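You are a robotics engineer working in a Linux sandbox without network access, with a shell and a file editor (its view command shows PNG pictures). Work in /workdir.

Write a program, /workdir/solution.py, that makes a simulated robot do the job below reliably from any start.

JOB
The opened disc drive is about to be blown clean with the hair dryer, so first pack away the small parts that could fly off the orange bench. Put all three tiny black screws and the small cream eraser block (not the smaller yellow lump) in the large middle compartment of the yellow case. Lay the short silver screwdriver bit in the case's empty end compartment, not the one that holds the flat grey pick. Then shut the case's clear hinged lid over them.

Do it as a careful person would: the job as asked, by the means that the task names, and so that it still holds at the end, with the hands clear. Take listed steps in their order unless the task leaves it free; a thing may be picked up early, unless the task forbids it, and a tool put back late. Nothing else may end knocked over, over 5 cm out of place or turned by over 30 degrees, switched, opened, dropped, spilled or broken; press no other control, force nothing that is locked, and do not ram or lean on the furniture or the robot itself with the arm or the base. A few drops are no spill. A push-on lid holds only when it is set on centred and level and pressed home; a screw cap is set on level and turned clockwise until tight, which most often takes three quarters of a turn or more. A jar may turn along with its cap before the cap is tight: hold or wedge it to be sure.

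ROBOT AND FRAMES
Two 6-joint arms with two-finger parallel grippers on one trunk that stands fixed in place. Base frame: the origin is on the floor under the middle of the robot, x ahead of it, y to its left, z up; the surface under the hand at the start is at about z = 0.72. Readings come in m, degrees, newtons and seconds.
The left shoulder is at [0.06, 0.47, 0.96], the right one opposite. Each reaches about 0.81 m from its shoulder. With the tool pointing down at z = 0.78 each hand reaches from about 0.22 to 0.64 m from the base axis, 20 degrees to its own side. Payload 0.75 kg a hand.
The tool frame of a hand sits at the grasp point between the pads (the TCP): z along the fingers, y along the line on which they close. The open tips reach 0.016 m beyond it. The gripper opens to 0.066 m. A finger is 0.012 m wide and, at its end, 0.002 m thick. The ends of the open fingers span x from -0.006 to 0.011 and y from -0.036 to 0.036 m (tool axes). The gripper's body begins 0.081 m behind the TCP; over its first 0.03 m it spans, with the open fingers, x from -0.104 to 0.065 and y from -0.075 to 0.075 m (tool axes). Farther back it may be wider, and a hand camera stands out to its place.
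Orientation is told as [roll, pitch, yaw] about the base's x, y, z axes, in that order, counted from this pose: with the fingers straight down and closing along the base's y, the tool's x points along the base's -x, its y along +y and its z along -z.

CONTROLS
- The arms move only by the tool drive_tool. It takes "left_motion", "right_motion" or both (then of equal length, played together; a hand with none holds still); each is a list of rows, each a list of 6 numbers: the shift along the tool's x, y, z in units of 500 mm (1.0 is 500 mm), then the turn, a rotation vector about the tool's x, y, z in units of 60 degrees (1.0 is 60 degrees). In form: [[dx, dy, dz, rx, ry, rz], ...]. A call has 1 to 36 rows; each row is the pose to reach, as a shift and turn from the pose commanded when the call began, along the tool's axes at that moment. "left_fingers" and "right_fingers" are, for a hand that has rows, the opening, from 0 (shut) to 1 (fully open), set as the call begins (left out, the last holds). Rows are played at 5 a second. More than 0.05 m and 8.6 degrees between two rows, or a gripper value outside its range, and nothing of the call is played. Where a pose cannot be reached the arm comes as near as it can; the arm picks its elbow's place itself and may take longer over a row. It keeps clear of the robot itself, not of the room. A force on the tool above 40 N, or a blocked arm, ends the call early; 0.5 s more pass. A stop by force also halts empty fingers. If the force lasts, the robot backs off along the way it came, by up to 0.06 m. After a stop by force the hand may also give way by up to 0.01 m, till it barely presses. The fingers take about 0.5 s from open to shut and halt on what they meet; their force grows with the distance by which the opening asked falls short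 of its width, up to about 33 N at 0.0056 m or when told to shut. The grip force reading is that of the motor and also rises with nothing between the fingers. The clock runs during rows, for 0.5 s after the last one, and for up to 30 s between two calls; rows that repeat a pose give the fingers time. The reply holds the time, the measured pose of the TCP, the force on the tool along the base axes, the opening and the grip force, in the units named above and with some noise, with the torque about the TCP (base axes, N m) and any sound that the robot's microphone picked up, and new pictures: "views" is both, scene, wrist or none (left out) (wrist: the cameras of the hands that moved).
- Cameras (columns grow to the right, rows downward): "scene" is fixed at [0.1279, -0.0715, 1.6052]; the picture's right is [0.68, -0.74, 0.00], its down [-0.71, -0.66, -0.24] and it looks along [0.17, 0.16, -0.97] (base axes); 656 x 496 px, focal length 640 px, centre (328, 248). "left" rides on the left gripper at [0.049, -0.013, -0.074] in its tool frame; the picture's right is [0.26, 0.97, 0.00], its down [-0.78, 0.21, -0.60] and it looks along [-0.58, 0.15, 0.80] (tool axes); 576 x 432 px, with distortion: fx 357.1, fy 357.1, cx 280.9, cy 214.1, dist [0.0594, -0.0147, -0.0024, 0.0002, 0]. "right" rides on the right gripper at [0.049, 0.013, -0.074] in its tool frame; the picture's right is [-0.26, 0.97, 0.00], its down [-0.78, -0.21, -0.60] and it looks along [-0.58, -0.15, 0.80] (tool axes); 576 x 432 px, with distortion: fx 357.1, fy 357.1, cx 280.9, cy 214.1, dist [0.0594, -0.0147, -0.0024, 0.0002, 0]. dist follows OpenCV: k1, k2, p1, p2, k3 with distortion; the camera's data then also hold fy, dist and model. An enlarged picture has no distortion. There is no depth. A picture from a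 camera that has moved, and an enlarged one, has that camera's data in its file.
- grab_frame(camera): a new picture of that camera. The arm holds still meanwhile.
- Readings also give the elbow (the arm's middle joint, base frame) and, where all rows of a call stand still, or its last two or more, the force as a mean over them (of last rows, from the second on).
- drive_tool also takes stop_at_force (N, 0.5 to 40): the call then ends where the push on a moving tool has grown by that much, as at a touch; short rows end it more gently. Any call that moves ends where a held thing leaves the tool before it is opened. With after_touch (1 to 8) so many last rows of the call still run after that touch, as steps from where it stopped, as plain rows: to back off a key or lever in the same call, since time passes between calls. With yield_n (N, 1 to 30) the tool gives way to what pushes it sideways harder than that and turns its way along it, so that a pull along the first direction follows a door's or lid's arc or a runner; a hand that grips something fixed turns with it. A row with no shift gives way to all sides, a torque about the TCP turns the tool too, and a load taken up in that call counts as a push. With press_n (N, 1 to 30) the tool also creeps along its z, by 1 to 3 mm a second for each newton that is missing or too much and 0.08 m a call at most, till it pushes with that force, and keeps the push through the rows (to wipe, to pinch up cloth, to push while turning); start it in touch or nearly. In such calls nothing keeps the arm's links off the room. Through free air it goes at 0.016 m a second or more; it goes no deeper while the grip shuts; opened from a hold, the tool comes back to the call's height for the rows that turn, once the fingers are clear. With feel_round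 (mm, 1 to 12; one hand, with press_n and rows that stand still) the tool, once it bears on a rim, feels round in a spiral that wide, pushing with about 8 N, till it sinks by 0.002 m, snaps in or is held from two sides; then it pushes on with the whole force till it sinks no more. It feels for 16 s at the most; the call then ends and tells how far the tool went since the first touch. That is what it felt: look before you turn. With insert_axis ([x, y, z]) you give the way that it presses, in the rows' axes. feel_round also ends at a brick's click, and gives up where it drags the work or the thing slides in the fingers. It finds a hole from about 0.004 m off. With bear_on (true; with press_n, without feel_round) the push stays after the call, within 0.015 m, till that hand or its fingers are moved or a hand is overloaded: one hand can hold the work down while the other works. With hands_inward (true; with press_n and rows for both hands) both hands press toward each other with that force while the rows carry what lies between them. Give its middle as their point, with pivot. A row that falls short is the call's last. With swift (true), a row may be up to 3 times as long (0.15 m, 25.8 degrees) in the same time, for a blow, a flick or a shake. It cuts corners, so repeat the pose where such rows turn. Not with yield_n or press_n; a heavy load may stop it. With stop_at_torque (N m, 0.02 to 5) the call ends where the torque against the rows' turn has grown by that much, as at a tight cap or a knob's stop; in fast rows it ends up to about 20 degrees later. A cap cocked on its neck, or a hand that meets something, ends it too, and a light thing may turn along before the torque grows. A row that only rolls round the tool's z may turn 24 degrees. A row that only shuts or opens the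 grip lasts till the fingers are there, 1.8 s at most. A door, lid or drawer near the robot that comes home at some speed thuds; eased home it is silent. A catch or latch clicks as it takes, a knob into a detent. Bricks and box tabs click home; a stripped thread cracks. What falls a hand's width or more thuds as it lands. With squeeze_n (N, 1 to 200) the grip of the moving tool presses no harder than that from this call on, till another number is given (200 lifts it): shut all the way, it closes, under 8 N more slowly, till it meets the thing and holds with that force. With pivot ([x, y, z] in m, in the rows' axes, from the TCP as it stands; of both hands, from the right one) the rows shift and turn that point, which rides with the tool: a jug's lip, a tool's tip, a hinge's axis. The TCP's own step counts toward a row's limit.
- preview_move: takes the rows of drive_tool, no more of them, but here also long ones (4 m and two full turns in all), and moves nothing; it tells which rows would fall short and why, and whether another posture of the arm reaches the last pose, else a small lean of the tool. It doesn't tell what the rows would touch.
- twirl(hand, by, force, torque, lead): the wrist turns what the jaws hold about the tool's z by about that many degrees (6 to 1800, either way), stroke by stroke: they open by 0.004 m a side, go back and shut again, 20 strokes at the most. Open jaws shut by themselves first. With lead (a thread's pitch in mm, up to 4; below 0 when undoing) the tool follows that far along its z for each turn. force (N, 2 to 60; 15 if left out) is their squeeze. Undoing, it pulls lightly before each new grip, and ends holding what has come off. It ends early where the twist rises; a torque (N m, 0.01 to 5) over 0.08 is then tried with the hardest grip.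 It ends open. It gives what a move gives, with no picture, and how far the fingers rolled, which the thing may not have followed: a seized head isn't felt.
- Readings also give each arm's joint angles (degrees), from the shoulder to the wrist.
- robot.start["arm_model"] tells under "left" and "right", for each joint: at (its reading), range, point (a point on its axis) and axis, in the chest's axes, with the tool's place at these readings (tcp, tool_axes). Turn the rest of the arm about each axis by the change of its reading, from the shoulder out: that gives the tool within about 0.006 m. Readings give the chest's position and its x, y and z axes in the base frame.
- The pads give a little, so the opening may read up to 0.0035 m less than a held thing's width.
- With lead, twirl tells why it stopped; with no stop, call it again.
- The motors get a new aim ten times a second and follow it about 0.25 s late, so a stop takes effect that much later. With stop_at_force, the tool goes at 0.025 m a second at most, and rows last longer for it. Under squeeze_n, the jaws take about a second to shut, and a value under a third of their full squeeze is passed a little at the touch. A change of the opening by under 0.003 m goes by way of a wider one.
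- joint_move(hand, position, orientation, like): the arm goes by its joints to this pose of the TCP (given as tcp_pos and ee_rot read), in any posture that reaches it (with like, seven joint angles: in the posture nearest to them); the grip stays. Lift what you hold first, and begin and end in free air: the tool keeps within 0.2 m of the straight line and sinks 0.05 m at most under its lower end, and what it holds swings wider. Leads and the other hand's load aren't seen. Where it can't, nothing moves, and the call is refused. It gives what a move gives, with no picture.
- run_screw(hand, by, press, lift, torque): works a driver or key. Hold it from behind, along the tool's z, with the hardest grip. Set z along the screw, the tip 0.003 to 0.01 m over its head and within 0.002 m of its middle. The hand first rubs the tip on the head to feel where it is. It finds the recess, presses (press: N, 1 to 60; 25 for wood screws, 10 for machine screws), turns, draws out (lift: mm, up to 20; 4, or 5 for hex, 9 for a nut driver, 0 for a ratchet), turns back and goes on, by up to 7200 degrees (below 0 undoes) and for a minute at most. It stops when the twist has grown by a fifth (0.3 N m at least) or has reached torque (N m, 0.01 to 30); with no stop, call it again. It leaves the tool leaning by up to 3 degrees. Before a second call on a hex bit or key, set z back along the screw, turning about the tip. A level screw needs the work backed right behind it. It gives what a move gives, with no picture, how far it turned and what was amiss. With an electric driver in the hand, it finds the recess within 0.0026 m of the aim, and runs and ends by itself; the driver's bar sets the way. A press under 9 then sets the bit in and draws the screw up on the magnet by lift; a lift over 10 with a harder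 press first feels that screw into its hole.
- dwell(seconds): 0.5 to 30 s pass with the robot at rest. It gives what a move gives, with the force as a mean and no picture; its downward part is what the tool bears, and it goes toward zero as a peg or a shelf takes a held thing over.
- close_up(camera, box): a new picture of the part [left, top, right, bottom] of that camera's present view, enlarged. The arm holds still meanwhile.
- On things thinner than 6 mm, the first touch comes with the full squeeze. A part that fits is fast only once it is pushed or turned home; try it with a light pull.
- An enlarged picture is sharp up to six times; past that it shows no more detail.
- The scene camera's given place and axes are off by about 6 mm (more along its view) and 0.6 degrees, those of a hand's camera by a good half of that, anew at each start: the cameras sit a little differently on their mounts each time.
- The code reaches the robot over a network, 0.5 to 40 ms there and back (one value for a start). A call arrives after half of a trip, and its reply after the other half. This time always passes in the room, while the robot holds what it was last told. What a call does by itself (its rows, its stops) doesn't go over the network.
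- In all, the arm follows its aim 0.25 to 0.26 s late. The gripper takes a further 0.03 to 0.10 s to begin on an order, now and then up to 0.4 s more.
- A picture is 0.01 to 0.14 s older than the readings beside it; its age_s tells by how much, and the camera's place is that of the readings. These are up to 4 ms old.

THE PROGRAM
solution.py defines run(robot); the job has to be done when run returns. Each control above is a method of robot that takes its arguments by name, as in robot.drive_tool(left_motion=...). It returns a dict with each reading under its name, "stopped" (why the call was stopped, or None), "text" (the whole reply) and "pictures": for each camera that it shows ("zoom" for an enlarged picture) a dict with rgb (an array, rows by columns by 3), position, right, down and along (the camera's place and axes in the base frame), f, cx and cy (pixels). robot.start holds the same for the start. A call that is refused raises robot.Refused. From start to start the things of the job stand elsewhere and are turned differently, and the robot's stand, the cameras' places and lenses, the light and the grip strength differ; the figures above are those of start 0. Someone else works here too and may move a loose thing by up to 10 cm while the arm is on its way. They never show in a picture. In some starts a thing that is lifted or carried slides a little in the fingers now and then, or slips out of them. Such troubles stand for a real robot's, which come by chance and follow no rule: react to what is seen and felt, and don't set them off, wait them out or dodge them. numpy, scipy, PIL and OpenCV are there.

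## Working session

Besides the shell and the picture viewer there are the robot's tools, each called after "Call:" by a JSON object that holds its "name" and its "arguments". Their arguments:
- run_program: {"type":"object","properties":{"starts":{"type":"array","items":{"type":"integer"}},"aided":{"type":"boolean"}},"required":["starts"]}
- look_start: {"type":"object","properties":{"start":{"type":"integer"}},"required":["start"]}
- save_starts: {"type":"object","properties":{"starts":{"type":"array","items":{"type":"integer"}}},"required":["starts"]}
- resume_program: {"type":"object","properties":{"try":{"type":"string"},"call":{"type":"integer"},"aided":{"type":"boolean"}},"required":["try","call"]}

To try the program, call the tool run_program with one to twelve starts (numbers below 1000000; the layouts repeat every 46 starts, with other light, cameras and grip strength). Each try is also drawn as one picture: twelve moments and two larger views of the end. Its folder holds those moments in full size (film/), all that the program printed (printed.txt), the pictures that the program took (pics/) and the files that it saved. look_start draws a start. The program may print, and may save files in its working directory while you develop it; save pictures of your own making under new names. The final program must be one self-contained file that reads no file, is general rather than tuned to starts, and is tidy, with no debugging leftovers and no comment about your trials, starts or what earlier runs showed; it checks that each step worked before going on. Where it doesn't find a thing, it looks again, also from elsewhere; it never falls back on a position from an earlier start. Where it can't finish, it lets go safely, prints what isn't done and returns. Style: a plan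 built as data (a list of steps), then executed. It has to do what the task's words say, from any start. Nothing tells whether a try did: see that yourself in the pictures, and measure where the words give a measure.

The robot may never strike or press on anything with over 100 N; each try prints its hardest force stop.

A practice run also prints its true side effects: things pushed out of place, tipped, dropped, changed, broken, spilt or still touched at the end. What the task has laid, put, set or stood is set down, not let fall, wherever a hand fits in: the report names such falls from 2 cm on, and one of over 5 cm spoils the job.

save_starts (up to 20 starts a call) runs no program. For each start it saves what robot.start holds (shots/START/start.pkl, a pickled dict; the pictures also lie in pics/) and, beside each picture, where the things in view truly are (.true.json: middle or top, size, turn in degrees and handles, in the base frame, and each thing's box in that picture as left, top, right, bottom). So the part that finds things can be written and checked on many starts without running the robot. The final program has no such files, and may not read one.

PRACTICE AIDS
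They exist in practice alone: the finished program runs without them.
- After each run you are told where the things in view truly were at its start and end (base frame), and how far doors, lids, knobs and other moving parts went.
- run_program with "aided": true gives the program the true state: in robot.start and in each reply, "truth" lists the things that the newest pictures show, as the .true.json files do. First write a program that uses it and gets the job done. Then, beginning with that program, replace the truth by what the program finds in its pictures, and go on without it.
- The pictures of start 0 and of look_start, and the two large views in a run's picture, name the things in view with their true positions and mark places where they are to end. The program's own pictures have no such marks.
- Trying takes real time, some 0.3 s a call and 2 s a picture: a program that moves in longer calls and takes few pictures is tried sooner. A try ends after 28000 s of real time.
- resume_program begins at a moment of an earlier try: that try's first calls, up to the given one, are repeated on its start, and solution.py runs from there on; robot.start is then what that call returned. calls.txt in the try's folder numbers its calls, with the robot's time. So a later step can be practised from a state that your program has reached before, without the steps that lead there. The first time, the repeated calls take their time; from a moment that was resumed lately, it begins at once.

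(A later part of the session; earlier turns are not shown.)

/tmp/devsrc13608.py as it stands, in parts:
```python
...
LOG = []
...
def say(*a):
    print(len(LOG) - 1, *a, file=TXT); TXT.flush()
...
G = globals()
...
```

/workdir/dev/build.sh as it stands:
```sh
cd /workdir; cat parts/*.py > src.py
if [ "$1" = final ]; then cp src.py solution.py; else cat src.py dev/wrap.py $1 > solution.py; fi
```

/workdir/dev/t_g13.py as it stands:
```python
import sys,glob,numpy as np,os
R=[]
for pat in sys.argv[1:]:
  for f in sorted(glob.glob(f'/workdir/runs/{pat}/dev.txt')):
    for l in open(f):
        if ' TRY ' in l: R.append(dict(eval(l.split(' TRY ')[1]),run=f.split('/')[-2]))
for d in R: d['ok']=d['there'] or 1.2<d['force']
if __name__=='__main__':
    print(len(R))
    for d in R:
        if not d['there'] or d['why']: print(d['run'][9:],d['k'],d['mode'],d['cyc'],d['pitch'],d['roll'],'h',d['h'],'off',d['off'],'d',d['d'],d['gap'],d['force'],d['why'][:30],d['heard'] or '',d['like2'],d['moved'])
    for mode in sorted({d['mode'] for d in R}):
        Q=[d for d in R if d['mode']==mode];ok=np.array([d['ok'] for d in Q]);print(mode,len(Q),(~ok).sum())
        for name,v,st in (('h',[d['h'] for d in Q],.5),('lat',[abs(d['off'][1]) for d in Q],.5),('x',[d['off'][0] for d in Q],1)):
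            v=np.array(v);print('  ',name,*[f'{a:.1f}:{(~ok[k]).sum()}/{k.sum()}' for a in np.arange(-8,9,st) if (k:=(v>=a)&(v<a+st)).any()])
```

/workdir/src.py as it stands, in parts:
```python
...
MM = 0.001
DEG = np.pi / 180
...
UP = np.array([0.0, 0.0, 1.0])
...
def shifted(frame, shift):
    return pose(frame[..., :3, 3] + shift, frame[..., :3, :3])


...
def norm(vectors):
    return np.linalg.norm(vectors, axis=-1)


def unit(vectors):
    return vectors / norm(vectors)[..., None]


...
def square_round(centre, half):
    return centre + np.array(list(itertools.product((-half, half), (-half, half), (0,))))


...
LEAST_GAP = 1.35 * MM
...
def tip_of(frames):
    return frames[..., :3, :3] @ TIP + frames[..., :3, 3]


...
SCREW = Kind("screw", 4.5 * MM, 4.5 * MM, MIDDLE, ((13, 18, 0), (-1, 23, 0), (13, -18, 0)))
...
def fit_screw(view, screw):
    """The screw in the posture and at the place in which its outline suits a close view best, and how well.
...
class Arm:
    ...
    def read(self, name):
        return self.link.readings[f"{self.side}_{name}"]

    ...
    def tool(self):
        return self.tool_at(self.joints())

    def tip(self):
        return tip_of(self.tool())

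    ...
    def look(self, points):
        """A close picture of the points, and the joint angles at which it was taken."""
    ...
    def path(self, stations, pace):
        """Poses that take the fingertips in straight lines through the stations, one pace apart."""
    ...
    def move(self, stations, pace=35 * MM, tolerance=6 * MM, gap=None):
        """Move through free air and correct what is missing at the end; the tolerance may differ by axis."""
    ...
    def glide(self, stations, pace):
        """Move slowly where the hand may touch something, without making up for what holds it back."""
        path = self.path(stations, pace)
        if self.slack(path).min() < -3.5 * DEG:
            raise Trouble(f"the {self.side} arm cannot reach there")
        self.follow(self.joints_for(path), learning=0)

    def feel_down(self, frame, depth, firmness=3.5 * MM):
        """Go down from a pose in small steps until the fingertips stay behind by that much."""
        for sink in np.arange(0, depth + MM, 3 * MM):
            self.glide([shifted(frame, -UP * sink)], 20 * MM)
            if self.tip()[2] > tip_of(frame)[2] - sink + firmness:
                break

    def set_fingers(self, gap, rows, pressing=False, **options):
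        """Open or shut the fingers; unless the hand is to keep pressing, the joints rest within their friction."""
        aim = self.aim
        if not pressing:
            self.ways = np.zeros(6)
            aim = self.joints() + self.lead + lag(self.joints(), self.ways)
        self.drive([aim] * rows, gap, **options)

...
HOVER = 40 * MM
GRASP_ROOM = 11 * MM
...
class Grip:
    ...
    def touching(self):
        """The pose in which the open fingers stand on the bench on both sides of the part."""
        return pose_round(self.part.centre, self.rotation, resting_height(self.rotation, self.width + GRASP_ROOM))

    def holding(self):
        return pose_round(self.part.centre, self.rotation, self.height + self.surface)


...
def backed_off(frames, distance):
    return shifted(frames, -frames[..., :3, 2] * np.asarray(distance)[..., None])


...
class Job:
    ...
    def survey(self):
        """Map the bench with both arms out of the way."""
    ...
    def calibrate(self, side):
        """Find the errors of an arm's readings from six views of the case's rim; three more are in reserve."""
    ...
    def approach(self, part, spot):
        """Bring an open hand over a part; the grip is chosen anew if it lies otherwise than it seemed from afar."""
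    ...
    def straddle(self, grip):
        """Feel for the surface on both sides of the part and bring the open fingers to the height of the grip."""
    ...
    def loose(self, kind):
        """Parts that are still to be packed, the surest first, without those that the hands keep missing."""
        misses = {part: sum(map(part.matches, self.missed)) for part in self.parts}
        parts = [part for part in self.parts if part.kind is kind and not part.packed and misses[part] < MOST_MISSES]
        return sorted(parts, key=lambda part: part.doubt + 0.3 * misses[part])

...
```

```bash
cd /workdir && cat > dev/g14.py <<'E'

_leanings = leanings
def trial(robot):
    job = Job(robot); job.survey(); job.calibrate('left'); job.calibrate('right')
    rng = np.random.default_rng(int(abs(job.room.case[0, 3]) * 1e6))
    part = None; used = []
    def see(arm, part):
        view, _ = arm.look(square_round(part.centre, 20 * MM))
        return fit_screw(view, part)
    for n in range(90):
        if len(LOG) > 2200: break
        try:
            if part is None or n % 6 == 0:
                if n: job.survey()
                ps = sorted((p for p in job.loose(SCREW) if p.doubt < .42 and not p.in_case and not any(norm(p.centre - u) < 8 * MM for u in used)), key=lambda p: p.centre[1])
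                if not ps: break
                part = ps[n // 6 % len(ps)]
            job.tried = job.tried[-1:] if rng.random() < .5 else []
            mode = str(rng.choice(['float', 'rest', 'press'])); want = rng.choice([10, 15, 15, 20, 20, 20, 25, 30, 40, -15]) * DEG
            def lean(yaws):
                y, p, r, c = _leanings(yaws)
                return y, p, r, c + (((p - want) / (3 * DEG)) ** 2 if mode != 'float' and sys._getframe(1).f_code.co_name == 'plan_grip' else 0)
            G['leanings'] = lean
            try: grip = job.approach(part, SCREW.spots[0])
            except Trouble: job.missed.append(part); raise
            finally: G['leanings'] = _leanings
            arm = grip.arm; part = grip.part
            if not part.upright: used.append(part.centre); part = None; continue
            if mode == 'float' and abs(grip.pitch) > 17 * DEG: mode = 'rest'
            job.straddle(grip)
            floor = tip_of(grip.holding())[2] - grip.height
            R = grip.rotation; hx = unit(R[:, 0] * [1, 1, 0]); hy = unit(R[:, 1] * [1, 1, 0])
            last = None
            for cyc in range(11):
                lat = rng.uniform(-1.6, 1.6) * MM
                if mode == 'float':
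                    arm.move([shifted(grip.holding(), hy * lat + UP * (rng.uniform(1.6, 2.1) * MM - grip.height))], 3 * MM, np.array([1.5, 1.5, 0.7]) * MM)
                else:
                    t = shifted(grip.touching(), hy * lat - hx * np.sign(R[2, 0]) * rng.uniform(-.5, 2.5) * MM)
                    arm.move([shifted(t, UP * 3.5 * MM)], 3 * MM, np.array([1.5, 1.5, 2.5]) * MM)
                    arm.feel_down(t, 6 * MM, 2.5 * MM)
                s2, like = see(arm, grip.part)
                there = like > .6 and abs((s2.centre - arm.tip()) @ hy) < 6.5 * MM
                if last: say('TRY', repr(dict(last, there=bool(there and s2.upright), like2=round(like, 2), moved=(np.array([hx, hy]) @ (s2.centre - grip.part.centre) / MM).round(1).tolist())))
                if not there: part = None; break
                part = s2
                if cyc == 10 or not s2.upright: part = replace(part, upright=True); break
                k = len(LOG) - 1; t0 = arm.tip(); why = ''
                try: arm.set_fingers(LEAST_GAP, 4, mode == 'press', squeeze_n=200)
                except Trouble as t: why = str(t)[-90:]
                t1 = arm.tip()
                last = dict(k=k, mode=mode, cyc=cyc, side=arm.side, pitch=round(grip.pitch / DEG), roll=round(grip.roll / DEG), h=round(float(t0[2] - floor) / MM, 2), surface=round(float(grip.surface) / MM, 1),
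                            off=(np.array([hx, hy]) @ (s2.centre - t0) / MM).round(2).tolist(), d=(np.array([hx, hy, UP]) @ (t1 - t0) / MM).round(2).tolist(), like=round(like, 2),
                            gap=round(arm.read('finger_gap') / MM, 1), force=arm.read('finger_force'), why=why, heard=job.link.readings.get('heard'), after=None)
                if last['gap'] > 2.4 and last['force'] > 1.2:
                    arm.look(square_round(part.centre, 25 * MM)); here = arm.tool()
                    try:
                        arm.glide([backed_off(here, 5 * MM)], 6 * MM); last['after'] = (round(arm.read('finger_gap') / MM, 1), arm.read('finger_force'), round(float(arm.tip()[2] - t1[2]) / MM, 1)); arm.glide([here], 3 * MM)
                    except Trouble as t: last['after'] = (0, 0, 0)
                grip = replace(grip, part=replace(grip.part, centre=s2.centre + hy * ((arm.tip() - s2.centre) @ hy)))
                arm.set_fingers(grip.width + GRASP_ROOM, 2, True, squeeze_n=200)
            arm.glide([backed_off(grip.holding(), HOVER)], 10 * MM)
        except Trouble:
            part = None
E
bash dev/build.sh dev/g14.py; rm -rf runs/00[4-9]* runs/01* runs/02[0-8]*
```

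```text
(no output)
```

Call:
{"name": "run_program", "arguments": {"starts": [149,124,142,143,144,139], "aided": true}}

```text
start 149: the program ran to its end; ended at 444 s after 349 calls; force stops 0; side effects: none; picture: runs/049_start149/film.png
truly, at the start (base frame, m): screw case middle well top [0.475, -0.072, 0.723], turned -90.0 degrees; eraser middle [0.43, 0.124, 0.723], turned 30.0 degrees; driver bit middle [0.45, 0.079, 0.723], turned 126.0 degrees; screw case near well top [0.433, -0.072, 0.723], turned -90.0 degrees; clear case lid middle [0.48, -0.126, 0.774], turned to 110.0 degrees (shut 0.0, open 180.0); screw case middle [0.48, -0.07, 0.729], turned -90.0 degrees; prying pick middle [0.524, -0.055, 0.724], turned -90.0 degrees; hair dryer cord middle [0.593, -0.253, 0.726]; mains tester middle [0.722, -0.211, 0.727], turned 5.0 degrees; test lead middle [0.607, 0.325, 0.73]; flat screwdriver middle [0.765, -0.221, 0.729], turned 11.0 degrees; red meter plug middle [0.651, 0.316, 0.758], turned -102.0 degrees; network plug middle [0.603, 0.356, 0.724], turned -137.0 degrees
truly, at the end (base frame, m): screw case middle well top [0.475, -0.072, 0.723], turned -90.0 degrees; eraser middle [0.43, 0.124, 0.723], turned 30.0 degrees; driver bit middle [0.45, 0.079, 0.723], turned 126.0 degrees; screw case near well top [0.433, -0.072, 0.723], turned -90.0 degrees; clear case lid middle [0.48, -0.126, 0.774], turned to 110.0 degrees (shut 0.0, open 180.0); floor fan vanes middle [0.283, -0.664, 0.99], turned to 0.0 degrees (shut 0.0, open 180.0); network plug middle [0.603, 0.356, 0.724], turned -137.0 degrees; test lead middle [0.607, 0.325, 0.73]; hair dryer cord middle [0.593, -0.253, 0.726]
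truly, parts that move: clear case lid turns from 0 (shut) to 180 (open) degrees: 110 at the start, 110 to 110 on the way, 110 at the end; near memory clip turns from 0 (shut) to 4 (open) degrees: 0 at the start, 0 to 0 on the way, 0 at the end; black laptop lid turns from 0 (shut) to 125 (open) degrees: -0 at the start, -0 to -0 on the way, -0 at the end; laser sled slides from 0 (shut) to 16 (open) mm: 0 at the start, 0 to 0 on the way, 0 at the end; far memory clip turns from 0 (shut) to 4 (open) degrees: 0 at the start, 0 to 0 on the way, 0 at the end; drive spindle turns from 0 (shut) to 360 (open) degrees: -0 at the start, -0 to -0 on the way, -0 at the end; disc tray slides from 0 (shut) to 95 (open) mm: 0 at the start, 0 to 0 on the way, 0 at the end; zero knob turns from -90 (shut) to 90 (open) degrees: -0 at the start, -0 to -0 on the way, -0 at the end

start 124: the program ran to its end; ended at 806 s after 663 calls; force stops 1, the hardest at 40 N; side effects: none; picture: runs/049_start124/film.png
truly, at the start (base frame, m): laptop screw middle [0.414, 0.153, 0.723], turned 88.0 degrees; screw case middle well top [0.375, -0.072, 0.723], turned -90.0 degrees; laptop screw middle [0.441, -0.315, 0.723], turned -100.0 degrees; eraser middle [0.349, 0.143, 0.723], turned -124.0 degrees; driver bit middle [0.421, 0.054, 0.723], turned 17.0 degrees; screw case near well top [0.333, -0.072, 0.723], turned -90.0 degrees; clear case lid middle [0.38, -0.126, 0.774], turned to 110.0 degrees (shut 0.0, open 180.0); hair dryer cord middle [0.493, -0.253, 0.726]; screw case middle [0.38, -0.07, 0.729], turned -90.0 degrees; prying pick middle [0.424, -0.055, 0.724], turned -90.0 degrees; mains tester middle [0.623, -0.211, 0.727], turned 5.0 degrees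; flat screwdriver middle [0.665, -0.221, 0.729], turned 12.0 degrees; near memory clip middle [0.617, -0.038, 0.748], turned to 0.0 degrees (shut 0.0, open 4.0); test lead middle [0.507, 0.325, 0.73]; network plug middle [0.503, 0.356, 0.724], turned -137.0 degrees; memory module middle [0.651, -0.03, 0.746], turned -85.0 degrees
truly, at the end (base frame, m): laptop screw middle [0.455, 0.099, 0.722], turned 73.0 degrees; screw case middle well top [0.375, -0.072, 0.723], turned -90.0 degrees; laptop screw middle [0.449, -0.313, 0.722], turned -88.0 degrees; eraser middle [0.349, 0.143, 0.723], turned -124.0 degrees; driver bit middle [0.421, 0.054, 0.723], turned 17.0 degrees; screw case near well top [0.333, -0.072, 0.723], turned -90.0 degrees; clear case lid middle [0.38, -0.126, 0.774], turned to 110.0 degrees (shut 0.0, open 180.0); network plug middle [0.503, 0.356, 0.724], turned -137.0 degrees; test lead middle [0.507, 0.325, 0.73]; hair dryer cord middle [0.493, -0.253, 0.726]; white network cable middle [0.547, 0.482, 0.736]; white usb lead middle [0.551, 0.479, 0.734]; rosin lump middle [0.592, -0.443, 0.744], turned -90.0 degrees; charger cable middle [0.551, 0.529, 0.726]; test lead middle [0.607, 0.364, 0.748]; solder coil middle [0.621, -0.467, 0.746], turned -90.0 degrees
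truly, parts that move: clear case lid turns from 0 (shut) to 180 (open) degrees: 110 at the start, 110 to 110 on the way, 110 at the end; near memory clip turns from 0 (shut) to 4 (open) degrees: 0 at the start, 0 to 0 on the way, 0 at the end; zero knob turns from -90 (shut) to 90 (open) degrees: -0 at the start, -0 to -0 on the way, -0 at the end; black laptop lid turns from 0 (shut) to 125 (open) degrees: -0 at the start, -0 to -0 on the way, -0 at the end; far memory clip turns from 0 (shut) to 4 (open) degrees: 0 at the start, 0 to 0 on the way, 0 at the end; laser sled slides from 0 (shut) to 16 (open) mm: 0 at the start, 0 to 0 on the way, 0 at the end; silver laptop lid turns from 0 (shut) to 130 (open) degrees: -0 at the start, -0 to -0 on the way, -0 at the end; tweezer arm turns from 0 (shut) to 3 (open) degrees: -0 at the start, -0 to -0 on the way, -0 at the end

start 142: the program ran to its end; ended at 593 s after 478 calls; force stops 3, the hardest at 40 N; side effects: none; picture: runs/049_start142/film.png
truly, at the start (base frame, m): laptop screw middle [0.413, 0.194, 0.723], turned 124.0 degrees; screw case middle well top [0.475, -0.072, 0.723], turned -90.0 degrees; laptop screw middle [0.441, -0.003, 0.723], turned -63.0 degrees; laptop screw middle [0.377, -0.168, 0.723], turned -155.0 degrees; eraser middle [0.486, 0.129, 0.723], turned -120.0 degrees; driver bit middle [0.383, 0.098, 0.723], turned -8.0 degrees; screw case near well top [0.433, -0.072, 0.723], turned -90.0 degrees; clear case lid middle [0.48, -0.126, 0.774], turned to 110.0 degrees (shut 0.0, open 180.0); screw case middle [0.48, -0.07, 0.729], turned -90.0 degrees; prying pick middle [0.524, -0.055, 0.724], turned -90.0 degrees; hair dryer cord middle [0.593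, -0.253, 0.726]; test lead middle [0.607, 0.325, 0.73]; red meter plug middle [0.651, 0.316, 0.758], turned -102.0 degrees; network plug middle [0.603, 0.356, 0.724], turned -137.0 degrees; zero knob middle [0.704, 0.308, 0.755], turned to -0.0 degrees (shut -90.0, open 90.0); range dial middle [0.687, 0.352, 0.756], turned to -0.0 degrees (shut 0.0, open 330.0)
truly, at the end (base frame, m): laptop screw middle [0.412, 0.195, 0.722], turned -178.0 degrees; screw case middle well top [0.475, -0.072, 0.723], turned -90.0 degrees; laptop screw middle [0.458, -0.017, 0.722], turned 165.0 degrees; eraser middle [0.486, 0.129, 0.723], turned -120.0 degrees; driver bit middle [0.383, 0.098, 0.723], turned -8.0 degrees; screw case near well top [0.433, -0.072, 0.723], turned -90.0 degrees; clear case lid middle [0.48, -0.126, 0.774], turned to 110.0 degrees (shut 0.0, open 180.0); floor fan vanes middle [0.283, -0.664, 0.99], turned to 0.0 degrees (shut 0.0, open 180.0); network plug middle [0.603, 0.356, 0.724], turned -137.0 degrees; test lead middle [0.607, 0.325, 0.73]; hair dryer cord middle [0.593, -0.253, 0.726]; red meter plug middle [0.651, 0.316, 0.758], turned -102.0 degrees
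truly, parts that move: clear case lid turns from 0 (shut) to 180 (open) degrees: 110 at the start, 110 to 110 on the way, 110 at the end; zero knob turns from -90 (shut) to 90 (open) degrees: -0 at the start, -0 to -0 on the way, -0 at the end; range dial turns from 0 (shut) to 330 (open) degrees: -0 at the start, -0 to -0 on the way, -0 at the end; black laptop lid turns from 0 (shut) to 125 (open) degrees: -0 at the start, -0 to -0 on the way, -0 at the end; far memory clip turns from 0 (shut) to 4 (open) degrees: 0 at the start, 0 to 0 on the way, 0 at the end; laser sled slides from 0 (shut) to 16 (open) mm: 0 at the start, 0 to 0 on the way, 0 at the end; floor fan vanes turns from 0 (shut) to 180 (open) degrees: 0 at the start, 0 to 0 on the way, 0 at the end

start 143: the program ran to its end; ended at 263 s after 198 calls; force stops 0; side effects: none; picture: runs/049_start143/film.png
truly, at the start (base frame, m): laptop screw middle [0.453, 0.063, 0.723], turned 111.0 degrees; screw case middle well top [0.492, -0.033, 0.723], turned -45.0 degrees; laptop screw middle [0.399, 0.065, 0.723], turned 38.0 degrees; eraser middle [0.447, 0.091, 0.723], turned -136.0 degrees; driver bit middle [0.339, -0.122, 0.723], turned -91.0 degrees; screw case near well top [0.463, -0.062, 0.723], turned -45.0 degrees; clear case lid middle [0.535, -0.068, 0.774], turned to 110.0 degrees (shut 0.0, open 180.0); prying pick middle [0.515, 0.013, 0.724], turned -45.0 degrees; screw case middle [0.495, -0.028, 0.729], turned -45.0 degrees; red meter plug middle [0.343, 0.366, 0.758], turned -57.0 degrees; test lead middle [0.306, 0.341, 0.73]; near memory clip middle [0.64, 0.162, 0.748], turned to 0.0 degrees (shut 0.0, open 4.0); laser sled middle [0.601, 0.297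, 0.76], slid to 0.0 (shut 0.0, open 0.016); zero knob middle [0.386, 0.398, 0.755], turned to -0.0 degrees (shut -90.0, open 90.0); memory module middle [0.659, 0.192, 0.746], turned -40.0 degrees; opened laptop middle [0.647, 0.196, 0.74], turned -40.0 degrees
truly, at the end (base frame, m): laptop screw middle [0.429, 0.083, 0.722], turned 34.0 degrees; screw case middle well top [0.492, -0.033, 0.723], turned -45.0 degrees; laptop screw middle [0.405, 0.065, 0.722], turned 115.0 degrees; eraser middle [0.447, 0.091, 0.723], turned -136.0 degrees; driver bit middle [0.339, -0.122, 0.723], turned -91.0 degrees; screw case near well top [0.463, -0.062, 0.723], turned -45.0 degrees; clear case lid middle [0.535, -0.068, 0.774], turned to 110.0 degrees (shut 0.0, open 180.0); range dial middle [0.343, 0.417, 0.756], turned to -0.0 degrees (shut 0.0, open 330.0); red meter plug middle [0.343, 0.366, 0.758], turned -57.0 degrees; test lead middle [0.349, 0.439, 0.748]; zero knob middle [0.386, 0.398, 0.755], turned to -0.0 degrees (shut -90.0, open 90.0); network plug middle [0.28, 0.36, 0.724], turned -92.0 degrees; test lead middle [0.306, 0.341, 0.73]; multimeter middle [0.375, 0.435, 0.737], turned -57.0 degrees; white network cable middle [0.223, 0.481, 0.736]; white usb lead middle [0.227, 0.481, 0.734]
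truly, parts that move: clear case lid turns from 0 (shut) to 180 (open) degrees: 110 at the start, 110 to 110 on the way, 110 at the end; near memory clip turns from 0 (shut) to 4 (open) degrees: 0 at the start, 0 to 0 on the way, 0 at the end; laser sled slides from 0 (shut) to 16 (open) mm: 0 at the start, 0 to 0 on the way, 0 at the end; zero knob turns from -90 (shut) to 90 (open) degrees: -0 at the start, -0 to -0 on the way, -0 at the end; range dial turns from 0 (shut) to 330 (open) degrees: -0 at the start, -0 to -0 on the way, -0 at the end; black laptop lid turns from 0 (shut) to 125 (open) degrees: -0 at the start, -0 to -0 on the way, -0 at the end; far memory clip turns from 0 (shut) to 4 (open) degrees: 0 at the start, 0 to 0 on the way, 0 at the end

start 144: the program ran to its end; ended at 947 s after 788 calls; force stops 2, the hardest at 40 N; side effects: none; picture: runs/049_start144/film.png
truly, at the start (base frame, m): laptop screw middle [0.512, 0.123, 0.723], turned 157.0 degrees; screw case middle well top [0.475, -0.072, 0.723], turned -90.0 degrees; laptop screw middle [0.402, 0.103, 0.723], turned -42.0 degrees; eraser middle [0.51, 0.074, 0.723], turned -66.0 degrees; driver bit middle [0.32, 0.119, 0.723], turned 34.0 degrees; screw case near well top [0.433, -0.072, 0.723], turned -90.0 degrees; clear case lid middle [0.48, -0.126, 0.774], turned to 110.0 degrees (shut 0.0, open 180.0); hair dryer cord middle [0.593, -0.253, 0.726]; flat screwdriver middle [0.765, -0.221, 0.729], turned 11.0 degrees; mains tester middle [0.722, -0.211, 0.727], turned 5.0 degrees; screw case middle [0.48, -0.07, 0.729], turned -90.0 degrees; rosin lump middle [0.692, -0.443, 0.744], turned -90.0 degrees; prying pick middle [0.524, -0.055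, 0.724], turned -90.0 degrees; solder coil middle [0.721, -0.467, 0.746], turned -90.0 degrees; silver laptop lid middle [0.727, -0.461, 0.738], turned to -0.0 degrees (shut 0.0, open 130.0); tweezer arm middle [0.736, -0.464, 0.745], turned to -0.0 degrees (shut 0.0, open 3.0)
truly, at the end (base frame, m): laptop screw middle [0.535, 0.106, 0.722], turned 58.0 degrees; screw case middle well top [0.475, -0.072, 0.723], turned -90.0 degrees; laptop screw middle [0.407, 0.117, 0.722], turned 61.0 degrees; laptop screw middle [0.469, -0.303, 0.722], turned -117.0 degrees; eraser middle [0.51, 0.074, 0.723], turned -66.0 degrees; driver bit middle [0.32, 0.119, 0.723], turned 34.0 degrees; screw case near well top [0.433, -0.072, 0.723], turned -90.0 degrees; clear case lid middle [0.48, -0.126, 0.774], turned to 110.0 degrees (shut 0.0, open 180.0); floor fan vanes middle [0.283, -0.664, 0.99], turned to 0.0 degrees (shut 0.0, open 180.0); network plug middle [0.603, 0.356, 0.724], turned -137.0 degrees; test lead middle [0.607, 0.325, 0.73]; hair dryer cord middle [0.593, -0.253, 0.726]; red meter plug middle [0.651, 0.316, 0.758], turned -102.0 degrees; black meter plug middle [0.668, 0.396, 0.758], turned -102.0 degrees; white network cable middle [0.648, 0.482, 0.736]
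truly, parts that move: clear case lid turns from 0 (shut) to 180 (open) degrees: 110 at the start, 110 to 110 on the way, 110 at the end; silver laptop lid turns from 0 (shut) to 130 (open) degrees: -0 at the start, -0 to -0 on the way, -0 at the end; tweezer arm turns from 0 (shut) to 3 (open) degrees: -0 at the start, -0 to -0 on the way, -0 at the end; near memory clip turns from 0 (shut) to 4 (open) degrees: 0 at the start, 0 to 0 on the way, 0 at the end; black laptop lid turns from 0 (shut) to 125 (open) degrees: -0 at the start, -0 to -0 on the way, -0 at the end; laser sled slides from 0 (shut) to 16 (open) mm: 0 at the start, 0 to 0 on the way, 0 at the end; far memory clip turns from 0 (shut) to 4 (open) degrees: 0 at the start, 0 to 0 on the way, 0 at the end; zero knob turns from -90 (shut) to 90 (open) degrees: -0 at the start, -0 to -0 on the way, -0 at the end

start 139: the program ran to its end; ended at 715 s after 564 calls; force stops 0; side effects: none; picture: runs/049_start139/film.png
truly, at the start (base frame, m): screw case middle well top [0.475, -0.072, 0.723], turned -90.0 degrees; laptop screw middle [0.474, -0.009, 0.723], turned 175.0 degrees; eraser middle [0.549, 0.126, 0.723], turned -89.0 degrees; driver bit middle [0.369, -0.043, 0.723], turned -61.0 degrees; screw case near well top [0.433, -0.072, 0.723], turned -90.0 degrees; clear case lid middle [0.48, -0.126, 0.774], turned to 110.0 degrees (shut 0.0, open 180.0); screw case middle [0.48, -0.07, 0.729], turned -90.0 degrees; prying pick middle [0.524, -0.055, 0.724], turned -90.0 degrees; test lead middle [0.607, 0.325, 0.73]; red meter plug middle [0.651, 0.316, 0.758], turned -102.0 degrees; network plug middle [0.603, 0.356, 0.724], turned -137.0 degrees; near memory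 clip middle [0.717, -0.038, 0.748], turned to 0.0 degrees (shut 0.0, open 4.0); zero knob middle [0.704, 0.308, 0.755], turned to -0.0 degrees (shut -90.0, open 90.0); hair dryer cord middle [0.593, -0.253, 0.726]; range dial middle [0.687, 0.352, 0.756], turned to -0.0 degrees (shut 0.0, open 330.0); memory module middle [0.751, -0.03, 0.746], turned -85.0 degrees
truly, at the end (base frame, m): screw case middle well top [0.475, -0.072, 0.723], turned -90.0 degrees; laptop screw middle [0.483, 0.04, 0.722], turned -163.0 degrees; eraser middle [0.549, 0.126, 0.723], turned -89.0 degrees; driver bit middle [0.369, -0.043, 0.723], turned -61.0 degrees; screw case near well top [0.433, -0.072, 0.723], turned -90.0 degrees; clear case lid middle [0.48, -0.126, 0.774], turned to 110.0 degrees (shut 0.0, open 180.0); floor fan vanes middle [0.284, -0.664, 0.99], turned to 0.0 degrees (shut 0.0, open 180.0); network plug middle [0.603, 0.356, 0.724], turned -137.0 degrees; test lead middle [0.607, 0.325, 0.73]; hair dryer cord middle [0.593, -0.253, 0.726]; phone plug middle [0.62, 0.518, 0.726], turned 98.0 degrees; red meter plug middle [0.651, 0.316, 0.758], turned -102.0 degrees
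truly, parts that move: clear case lid turns from 0 (shut) to 180 (open) degrees: 110 at the start, 110 to 110 on the way, 110 at the end; near memory clip turns from 0 (shut) to 4 (open) degrees: 0 at the start, 0 to 0 on the way, 0 at the end; zero knob turns from -90 (shut) to 90 (open) degrees: -0 at the start, -0 to -0 on the way, -0 at the end; range dial turns from 0 (shut) to 330 (open) degrees: -0 at the start, -0 to -0 on the way, -0 at the end; black laptop lid turns from 0 (shut) to 125 (open) degrees: -0 at the start, -0 to -0 on the way, -0 at the end; laser sled slides from 0 (shut) to 16 (open) mm: 0 at the start, 0 to 0 on the way, 0 at the end; far memory clip turns from 0 (shut) to 4 (open) degrees: 0 at the start, 0 to 0 on the way, 0 at the end; drive spindle turns from 0 (shut) to 360 (open) degrees: -0 at the start, -0 to -0 on the way, -0 at the end
```

```bash
cd /workdir; cat > dev/t_g14.py <<'E'
import sys;sys.path.insert(0,'/workdir/dev')
from t_g13 import *
for d in R:
    d['ok']=d['ok'] or (d['like2']>.75 and abs(d['moved'][1])<1 and abs(d['moved'][0])<1.6 and d['gap']>1.85)
    d['head']=d['gap']>2.4 and d['force']>1.2;d['x']=d['off'][0]*(1 if d['pitch']>=0 else -1)
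    if not d['ok'] or (d['after'] and d['after'][1]<1): print(d['run'][9:],d['k'],d['mode'],d['cyc'],d['side'][0],d['pitch'],d['roll'],'h',d['h'],'off',d['off'],'d',d['d'],d['gap'],d['force'],d['after'],d['why'][:10],d['heard'] or '',d['like2'],d['moved'])
for mode in sorted({d['mode'] for d in R}):
    Q=[d for d in R if d['mode']==mode];ok=np.array([d['ok'] for d in Q]);hd=np.array([d['head'] for d in Q]);print(mode,len(Q),(~ok).sum(),'dy',np.std([d['d'][1] for d in Q]).round(2),'dz',np.percentile([d['d'][2] for d in Q],[5,50,95]),'stops',sum('40 N' in d['why'] for d in Q),sum('held' in d['why'] for d in Q),'jam',sum(d['force']>12 and d['gap']<1.5 for d in Q))
    for name,v,st in (('h',[d['h'] for d in Q],.5),('lat',[abs(d['off'][1]) for d in Q],.5),('x',[d['x'] for d in Q],1),('pitch',[d['pitch'] for d in Q],5)):
        v=np.array(v);print('  ',name,*[f'{a:g}:{(~ok[k]).sum()},h{hd[k].sum()}/{k.sum()}' for a in np.arange(-50,50,st) if (k:=(v>=a)&(v<a+st)).any()])
E
python dev/t_g14.py '049*'
```

```text
124 77 press 3 r 20 0 h 1.23 off [-1.4, 0.54] d [-0.1, 1.86, -0.07] 2.7 2.1 (2.2, 0.1, 5.0)   0.65 [-2.0, 4.0]
124 86 press 4 r 20 0 h 1.35 off [-1.24, 3.58] d [-0.0, 1.21, -0.19] 2.5 3.1 (1.0, 0.6, 4.7)   0.91 [3.9, 0.2]
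124 201 press 3 r 15 0 h 0.88 off [-2.18, 2.84] d [-0.7, 2.09, 0.12] 3.0 2.1 (2.0, 0.0, 6.0)   0.0 [4.2, 0.3]
124 299 press 8 l 30 0 h 1.67 off [-0.62, -0.99] d [0.04, 0.91, 0.01] 3.0 2.5 (2.0, 0.1, 5.5)   0.94 [-1.2, 1.3]
124 509 rest 2 l 15 0 h 0.93 off [-1.23, 3.4] d [-0.41, -0.63, 0.36] 2.5 1.3 (0, 0, 0)   0.94 [-3.1, 0.2]
124 621 rest 5 l 40 0 h 1.75 off [-0.46, -0.58] d [0.15, 1.03, 1.08] 2.0 0.1 None   0.18 [-4.1, -3.1]
139 74 press 3 r 40 0 h 3.71 off [0.1, -0.57] d [-0.84, 0.81, -1.07] 0.7 0.2 None   0.78 [4.9, -2.8]
139 325 press 8 r 20 -5 h 2.34 off [-3.24, -1.11] d [1.37, -0.24, 0.15] 1.7 1.2 None   0.53 [4.4, -1.3]
139 459 press 1 r 25 5 h 2.82 off [2.66, -3.35] d [0.99, 0.51, 0.81] 1.7 0.0 None   0.33 [3.8, 3.9]
139 535 press 4 r 20 -10 h 8.01 off [-2.08, -1.66] d [-0.68, -0.56, -1.44] 0.7 0.0 None   0.77 [-0.4, -4.2]
142 105 press 7 r 15 0 h 1.21 off [0.77, -0.04] d [0.09, -1.42, 0.1] 2.6 1.4 (1.8, 0.1, 4.7)   0.89 [1.8, -0.2]
142 120 press 9 r 15 0 h 1.23 off [-1.72, -0.05] d [-0.65, -1.12, -0.01] 2.6 1.7 (2.2, 0.1, 5.3)   0.8 [-0.3, -0.4]
142 230 rest 5 r 25 0 h 1.73 off [0.38, 1.78] d [0.98, 2.68, -0.12] 3.0 2.6 (2.1, 0.0, 3.5)   0.95 [0.4, 0.4]
142 282 rest 0 r 40 0 h 1.62 off [-2.39, -2.09] d [0.97, 1.07, 0.68] 1.0 0.1 None   0.16 [-3.0, -3.0]
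142 371 rest 9 l 40 0 h 1.42 off [1.03, 2.84] d [0.07, -0.43, 0.16] 0.5 0.0 None   0.6 [4.0, 1.2]
142 448 float 3 l 0 0 h 3.05 off [-0.25, -1.22] d [0.46, 0.2, -0.2] 11.7 5.5 (2.2, 0.1, 2.6)   0.82 [0.9, 0.4]
143 142 float 1 l -5 0 h 0.34 off [-0.88, 1.53] d [-0.56, -0.62, 0.17] 1.9 0.1 None ow 4 (left  0.34 [0.0, -5.7]
144 61 float 0 r 0 0 h 0.62 off [-1.2, 0.87] d [-0.22, 0.39, 0.09] 1.1 0.1 None   0.14 [-1.1, -5.3]
144 95 press 0 r 25 0 h 1.61 off [0.04, 1.39] d [1.96, -1.72, -0.26] 3.3 2.4 (2.3, 0.0, 4.6)   0.37 [4.9, 0.5]
144 558 press 7 l 40 0 h 1.39 off [-1.27, -0.27] d [0.76, 0.4, 0.21] 3.3 2.7 (2.3, 0.0, 2.1)   0.9 [-0.5, -0.1]
144 567 press 8 l 40 0 h 1.63 off [-1.86, -0.16] d [0.85, 1.62, -0.17] 3.2 3.4 (2.3, 0.0, 2.4)   0.86 [-2.2, -0.1]
144 757 press 0 l 25 0 h 1.17 off [-2.34, -0.73] d [0.95, 0.8, 0.13] 2.5 1.0 None   0.72 [4.0, 0.5]
149 65 press 1 r 30 0 h 1.27 off [2.79, 1.68] d [1.36, 0.92, 0.14] 1.6 0.9 None   0.35 [3.3, -2.2]
149 192 press 4 r 20 0 h 1.3 off [-0.21, 1.59] d [-0.42, -0.19, -0.07] 2.5 1.7 (1.9, 0.1, 5.8)   0.9 [0.1, 3.6]
float 37 2 dy 0.5 dz [-0.532  0.19   1.592] stops 0 2 jam 1
   h 0:1,h0/1 0.5:1,h1/2 1:0,h1/5 1.5:0,h0/9 2:0,h0/9 2.5:0,h0/8 3:0,h1/2 3.5:0,h0/1
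   lat 0:0,h1/13 0.5:1,h1/9 1:0,h1/6 1.5:1,h0/5 2:0,h0/2 2.5:0,h0/1 3.5:0,h0/1
   x -3:0,h0/3 -2:1,h0/16 -1:0,h3/8 0:1,h0/8 1:0,h0/1 2:0,h0/1
   pitch -15:0,h0/10 -10:0,h2/10 -5:1,h0/12 0:1,h1/5
press 106 6 dy 1.07 dz [-1.195  -0.07    0.2725] stops 2 4 jam 1
   h 0.5:0,h1/9 1:2,h8/42 1.5:0,h6/24 2:1,h0/12 2.5:1,h1/11 3:0,h0/1 3.5:1,h0/3 5:0,h0/1 5.5:0,h0/2 8:1,h0/1
   lat 0:0,h4/27 0.5:2,h4/30 1:1,h4/21 1.5:2,h2/15 2:0,h0/6 2.5:0,h1/3 3:1,h0/2 3.5:0,h1/2
   x -5:0,h0/1 -4:1,h1/3 -3:2,h3/14 -2:0,h7/30 -1:0,h3/26 0:1,h2/22 1:0,h0/6 2:2,h0/4
   pitch 10:0,h0/8 15:0,h5/24 20:2,h4/42 25:2,h1/4 30:1,h4/12 40:1,h2/16
rest 88 3 dy 0.73 dz [-0.313   0.195   1.1955] stops 2 1 jam 0
   h 0.5:0,h4/12 1:1,h4/25 1.5:2,h3/25 2:0,h0/19 2.5:0,h0/1 3:0,h0/1 3.5:0,h0/1 4.5:0,h0/2 5:0,h0/1 5.5:0,h0/1
   lat 0:0,h3/23 0.5:1,h3/23 1:0,h3/21 1.5:0,h1/9 2:1,h0/8 2.5:1,h0/3 3:0,h1/1
   x -5:0,h1/1 -4:0,h4/9 -3:1,h1/16 -2:0,h3/16 -1:1,h1/17 0:0,h1/24 1:1,h0/5
   pitch -15:0,h4/10 15:0,h1/10 20:0,h0/21 25:0,h1/10 35:0,h2/20 40:3,h3/17
```

```bash
cd /workdir; ls; ls dev parts runs; cat dev/build.sh; wc parts/*
```

```text
dev
dev.txt
parts
pics
runs
shots
solution.py
src.py
start0
view
dev:
base0.py
build.sh
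calls.py
dbg.py
e1.py
e2.py
e3.py
end.py
fails.py
fake.py
fit1.py
fit2.py
fit3.py
fit4.py
fit5.py
g1.py
g10.py
g11.py
g12.py
g13.py
g14.py
g2.py
g3.py
g4.py
g5.py
g6.py
g7.py
g8.py
g9.py
good_dev_041.py
k1.py
kin0.py
lagfit.py
last_build.py
lids.py
ls.py
ls2.py
mont.py
moves.py
parts_041
parts_046
pics.py
plot.py
ps.py
q.py
raw.py
rect.py
replay.py
show.py
spot.py
sub.py
surveys.py
t_area.py
t_cal.py
t_cams.py
t_cand.py
t_dir.py
t_div.py
t_drift.py
t_fa.py
t_first.py
t_flip.py
t_flip0.py
t_force.py
t_fs.py
t_g10.py
t_g11.py
t_g13.py
t_g13p.py
t_g14.py
t_g6.py
t_g8.py
t_in.py
t_jam.py
t_land.py
t_lid.py
t_lid2.py
t_nip.py
t_open.py
t_opt.py
t_poke.py
t_ps.py
t_scr.py
t_shift.py
t_sv.py
t_touch.py
t_try.py
t_whole.py
wrap.py
x1.py
x2.py
x3.py

parts:
10_base.py
20_case.py
30_parts.py
40_room.py
50_arm.py
60_grips.py
70_job.py

runs:
029_start66
029_start76
029_start77
029_start81
029_start85
029_start88
030_start100
030_start115
030_start118
030_start134
030_start91
030_start92
030_start93
030_start94
030_start96
030_start97
030_start98
030_start99
039_start15
039_start2004
039_start2005
039_start21
039_start229
039_start244
039_start245
039_start248
039_start301
039_start305
039_start313
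039_start96
040_start101
040_start102
040_start103
040_start104
040_start105
040_start106
040_start107
040_start108
040_start117
040_start21
040_start248
040_start285
041_start109
041_start110
041_start111
041_start112
041_start113
041_start114
041_start116
041_start119
041_start120
041_start121
041_start122
041_start123
043_start103
043_start111
043_start121
043_start122
043_start93
043_start97
044_start103
044_start111
044_start121
044_start122
044_start301
044_start97
045_start124
045_start125
045_start126
045_start127
045_start128
045_start129
045_start130
045_start131
045_start132
045_start135
045_start136
045_start137
046_start138
046_start139
046_start140
046_start141
046_start142
046_start143
046_start144
046_start145
046_start146
046_start147
046_start148
046_start149
047_start139
047_start149
048_start103
048_start124
048_start142
048_start143
048_start144
048_start149
049_start124
049_start139
049_start142
049_start143
049_start144
049_start149
cd /workdir; cat parts/*.py > src.py
if [ "$1" = final ]; then cp src.py solution.py; else cat src.py dev/wrap.py $1 > solution.py; fi
  224  1036  8171 parts/10_base.py
  156  1089  7984 parts/20_case.py
  157  1124  8325 parts/30_parts.py
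   67   417  3675 parts/40_room.py
  253  1384 12142 parts/50_arm.py
  247  1644 12324 parts/60_grips.py
  381  2161 19010 parts/70_job.py
 1485  8855 71631 total
```

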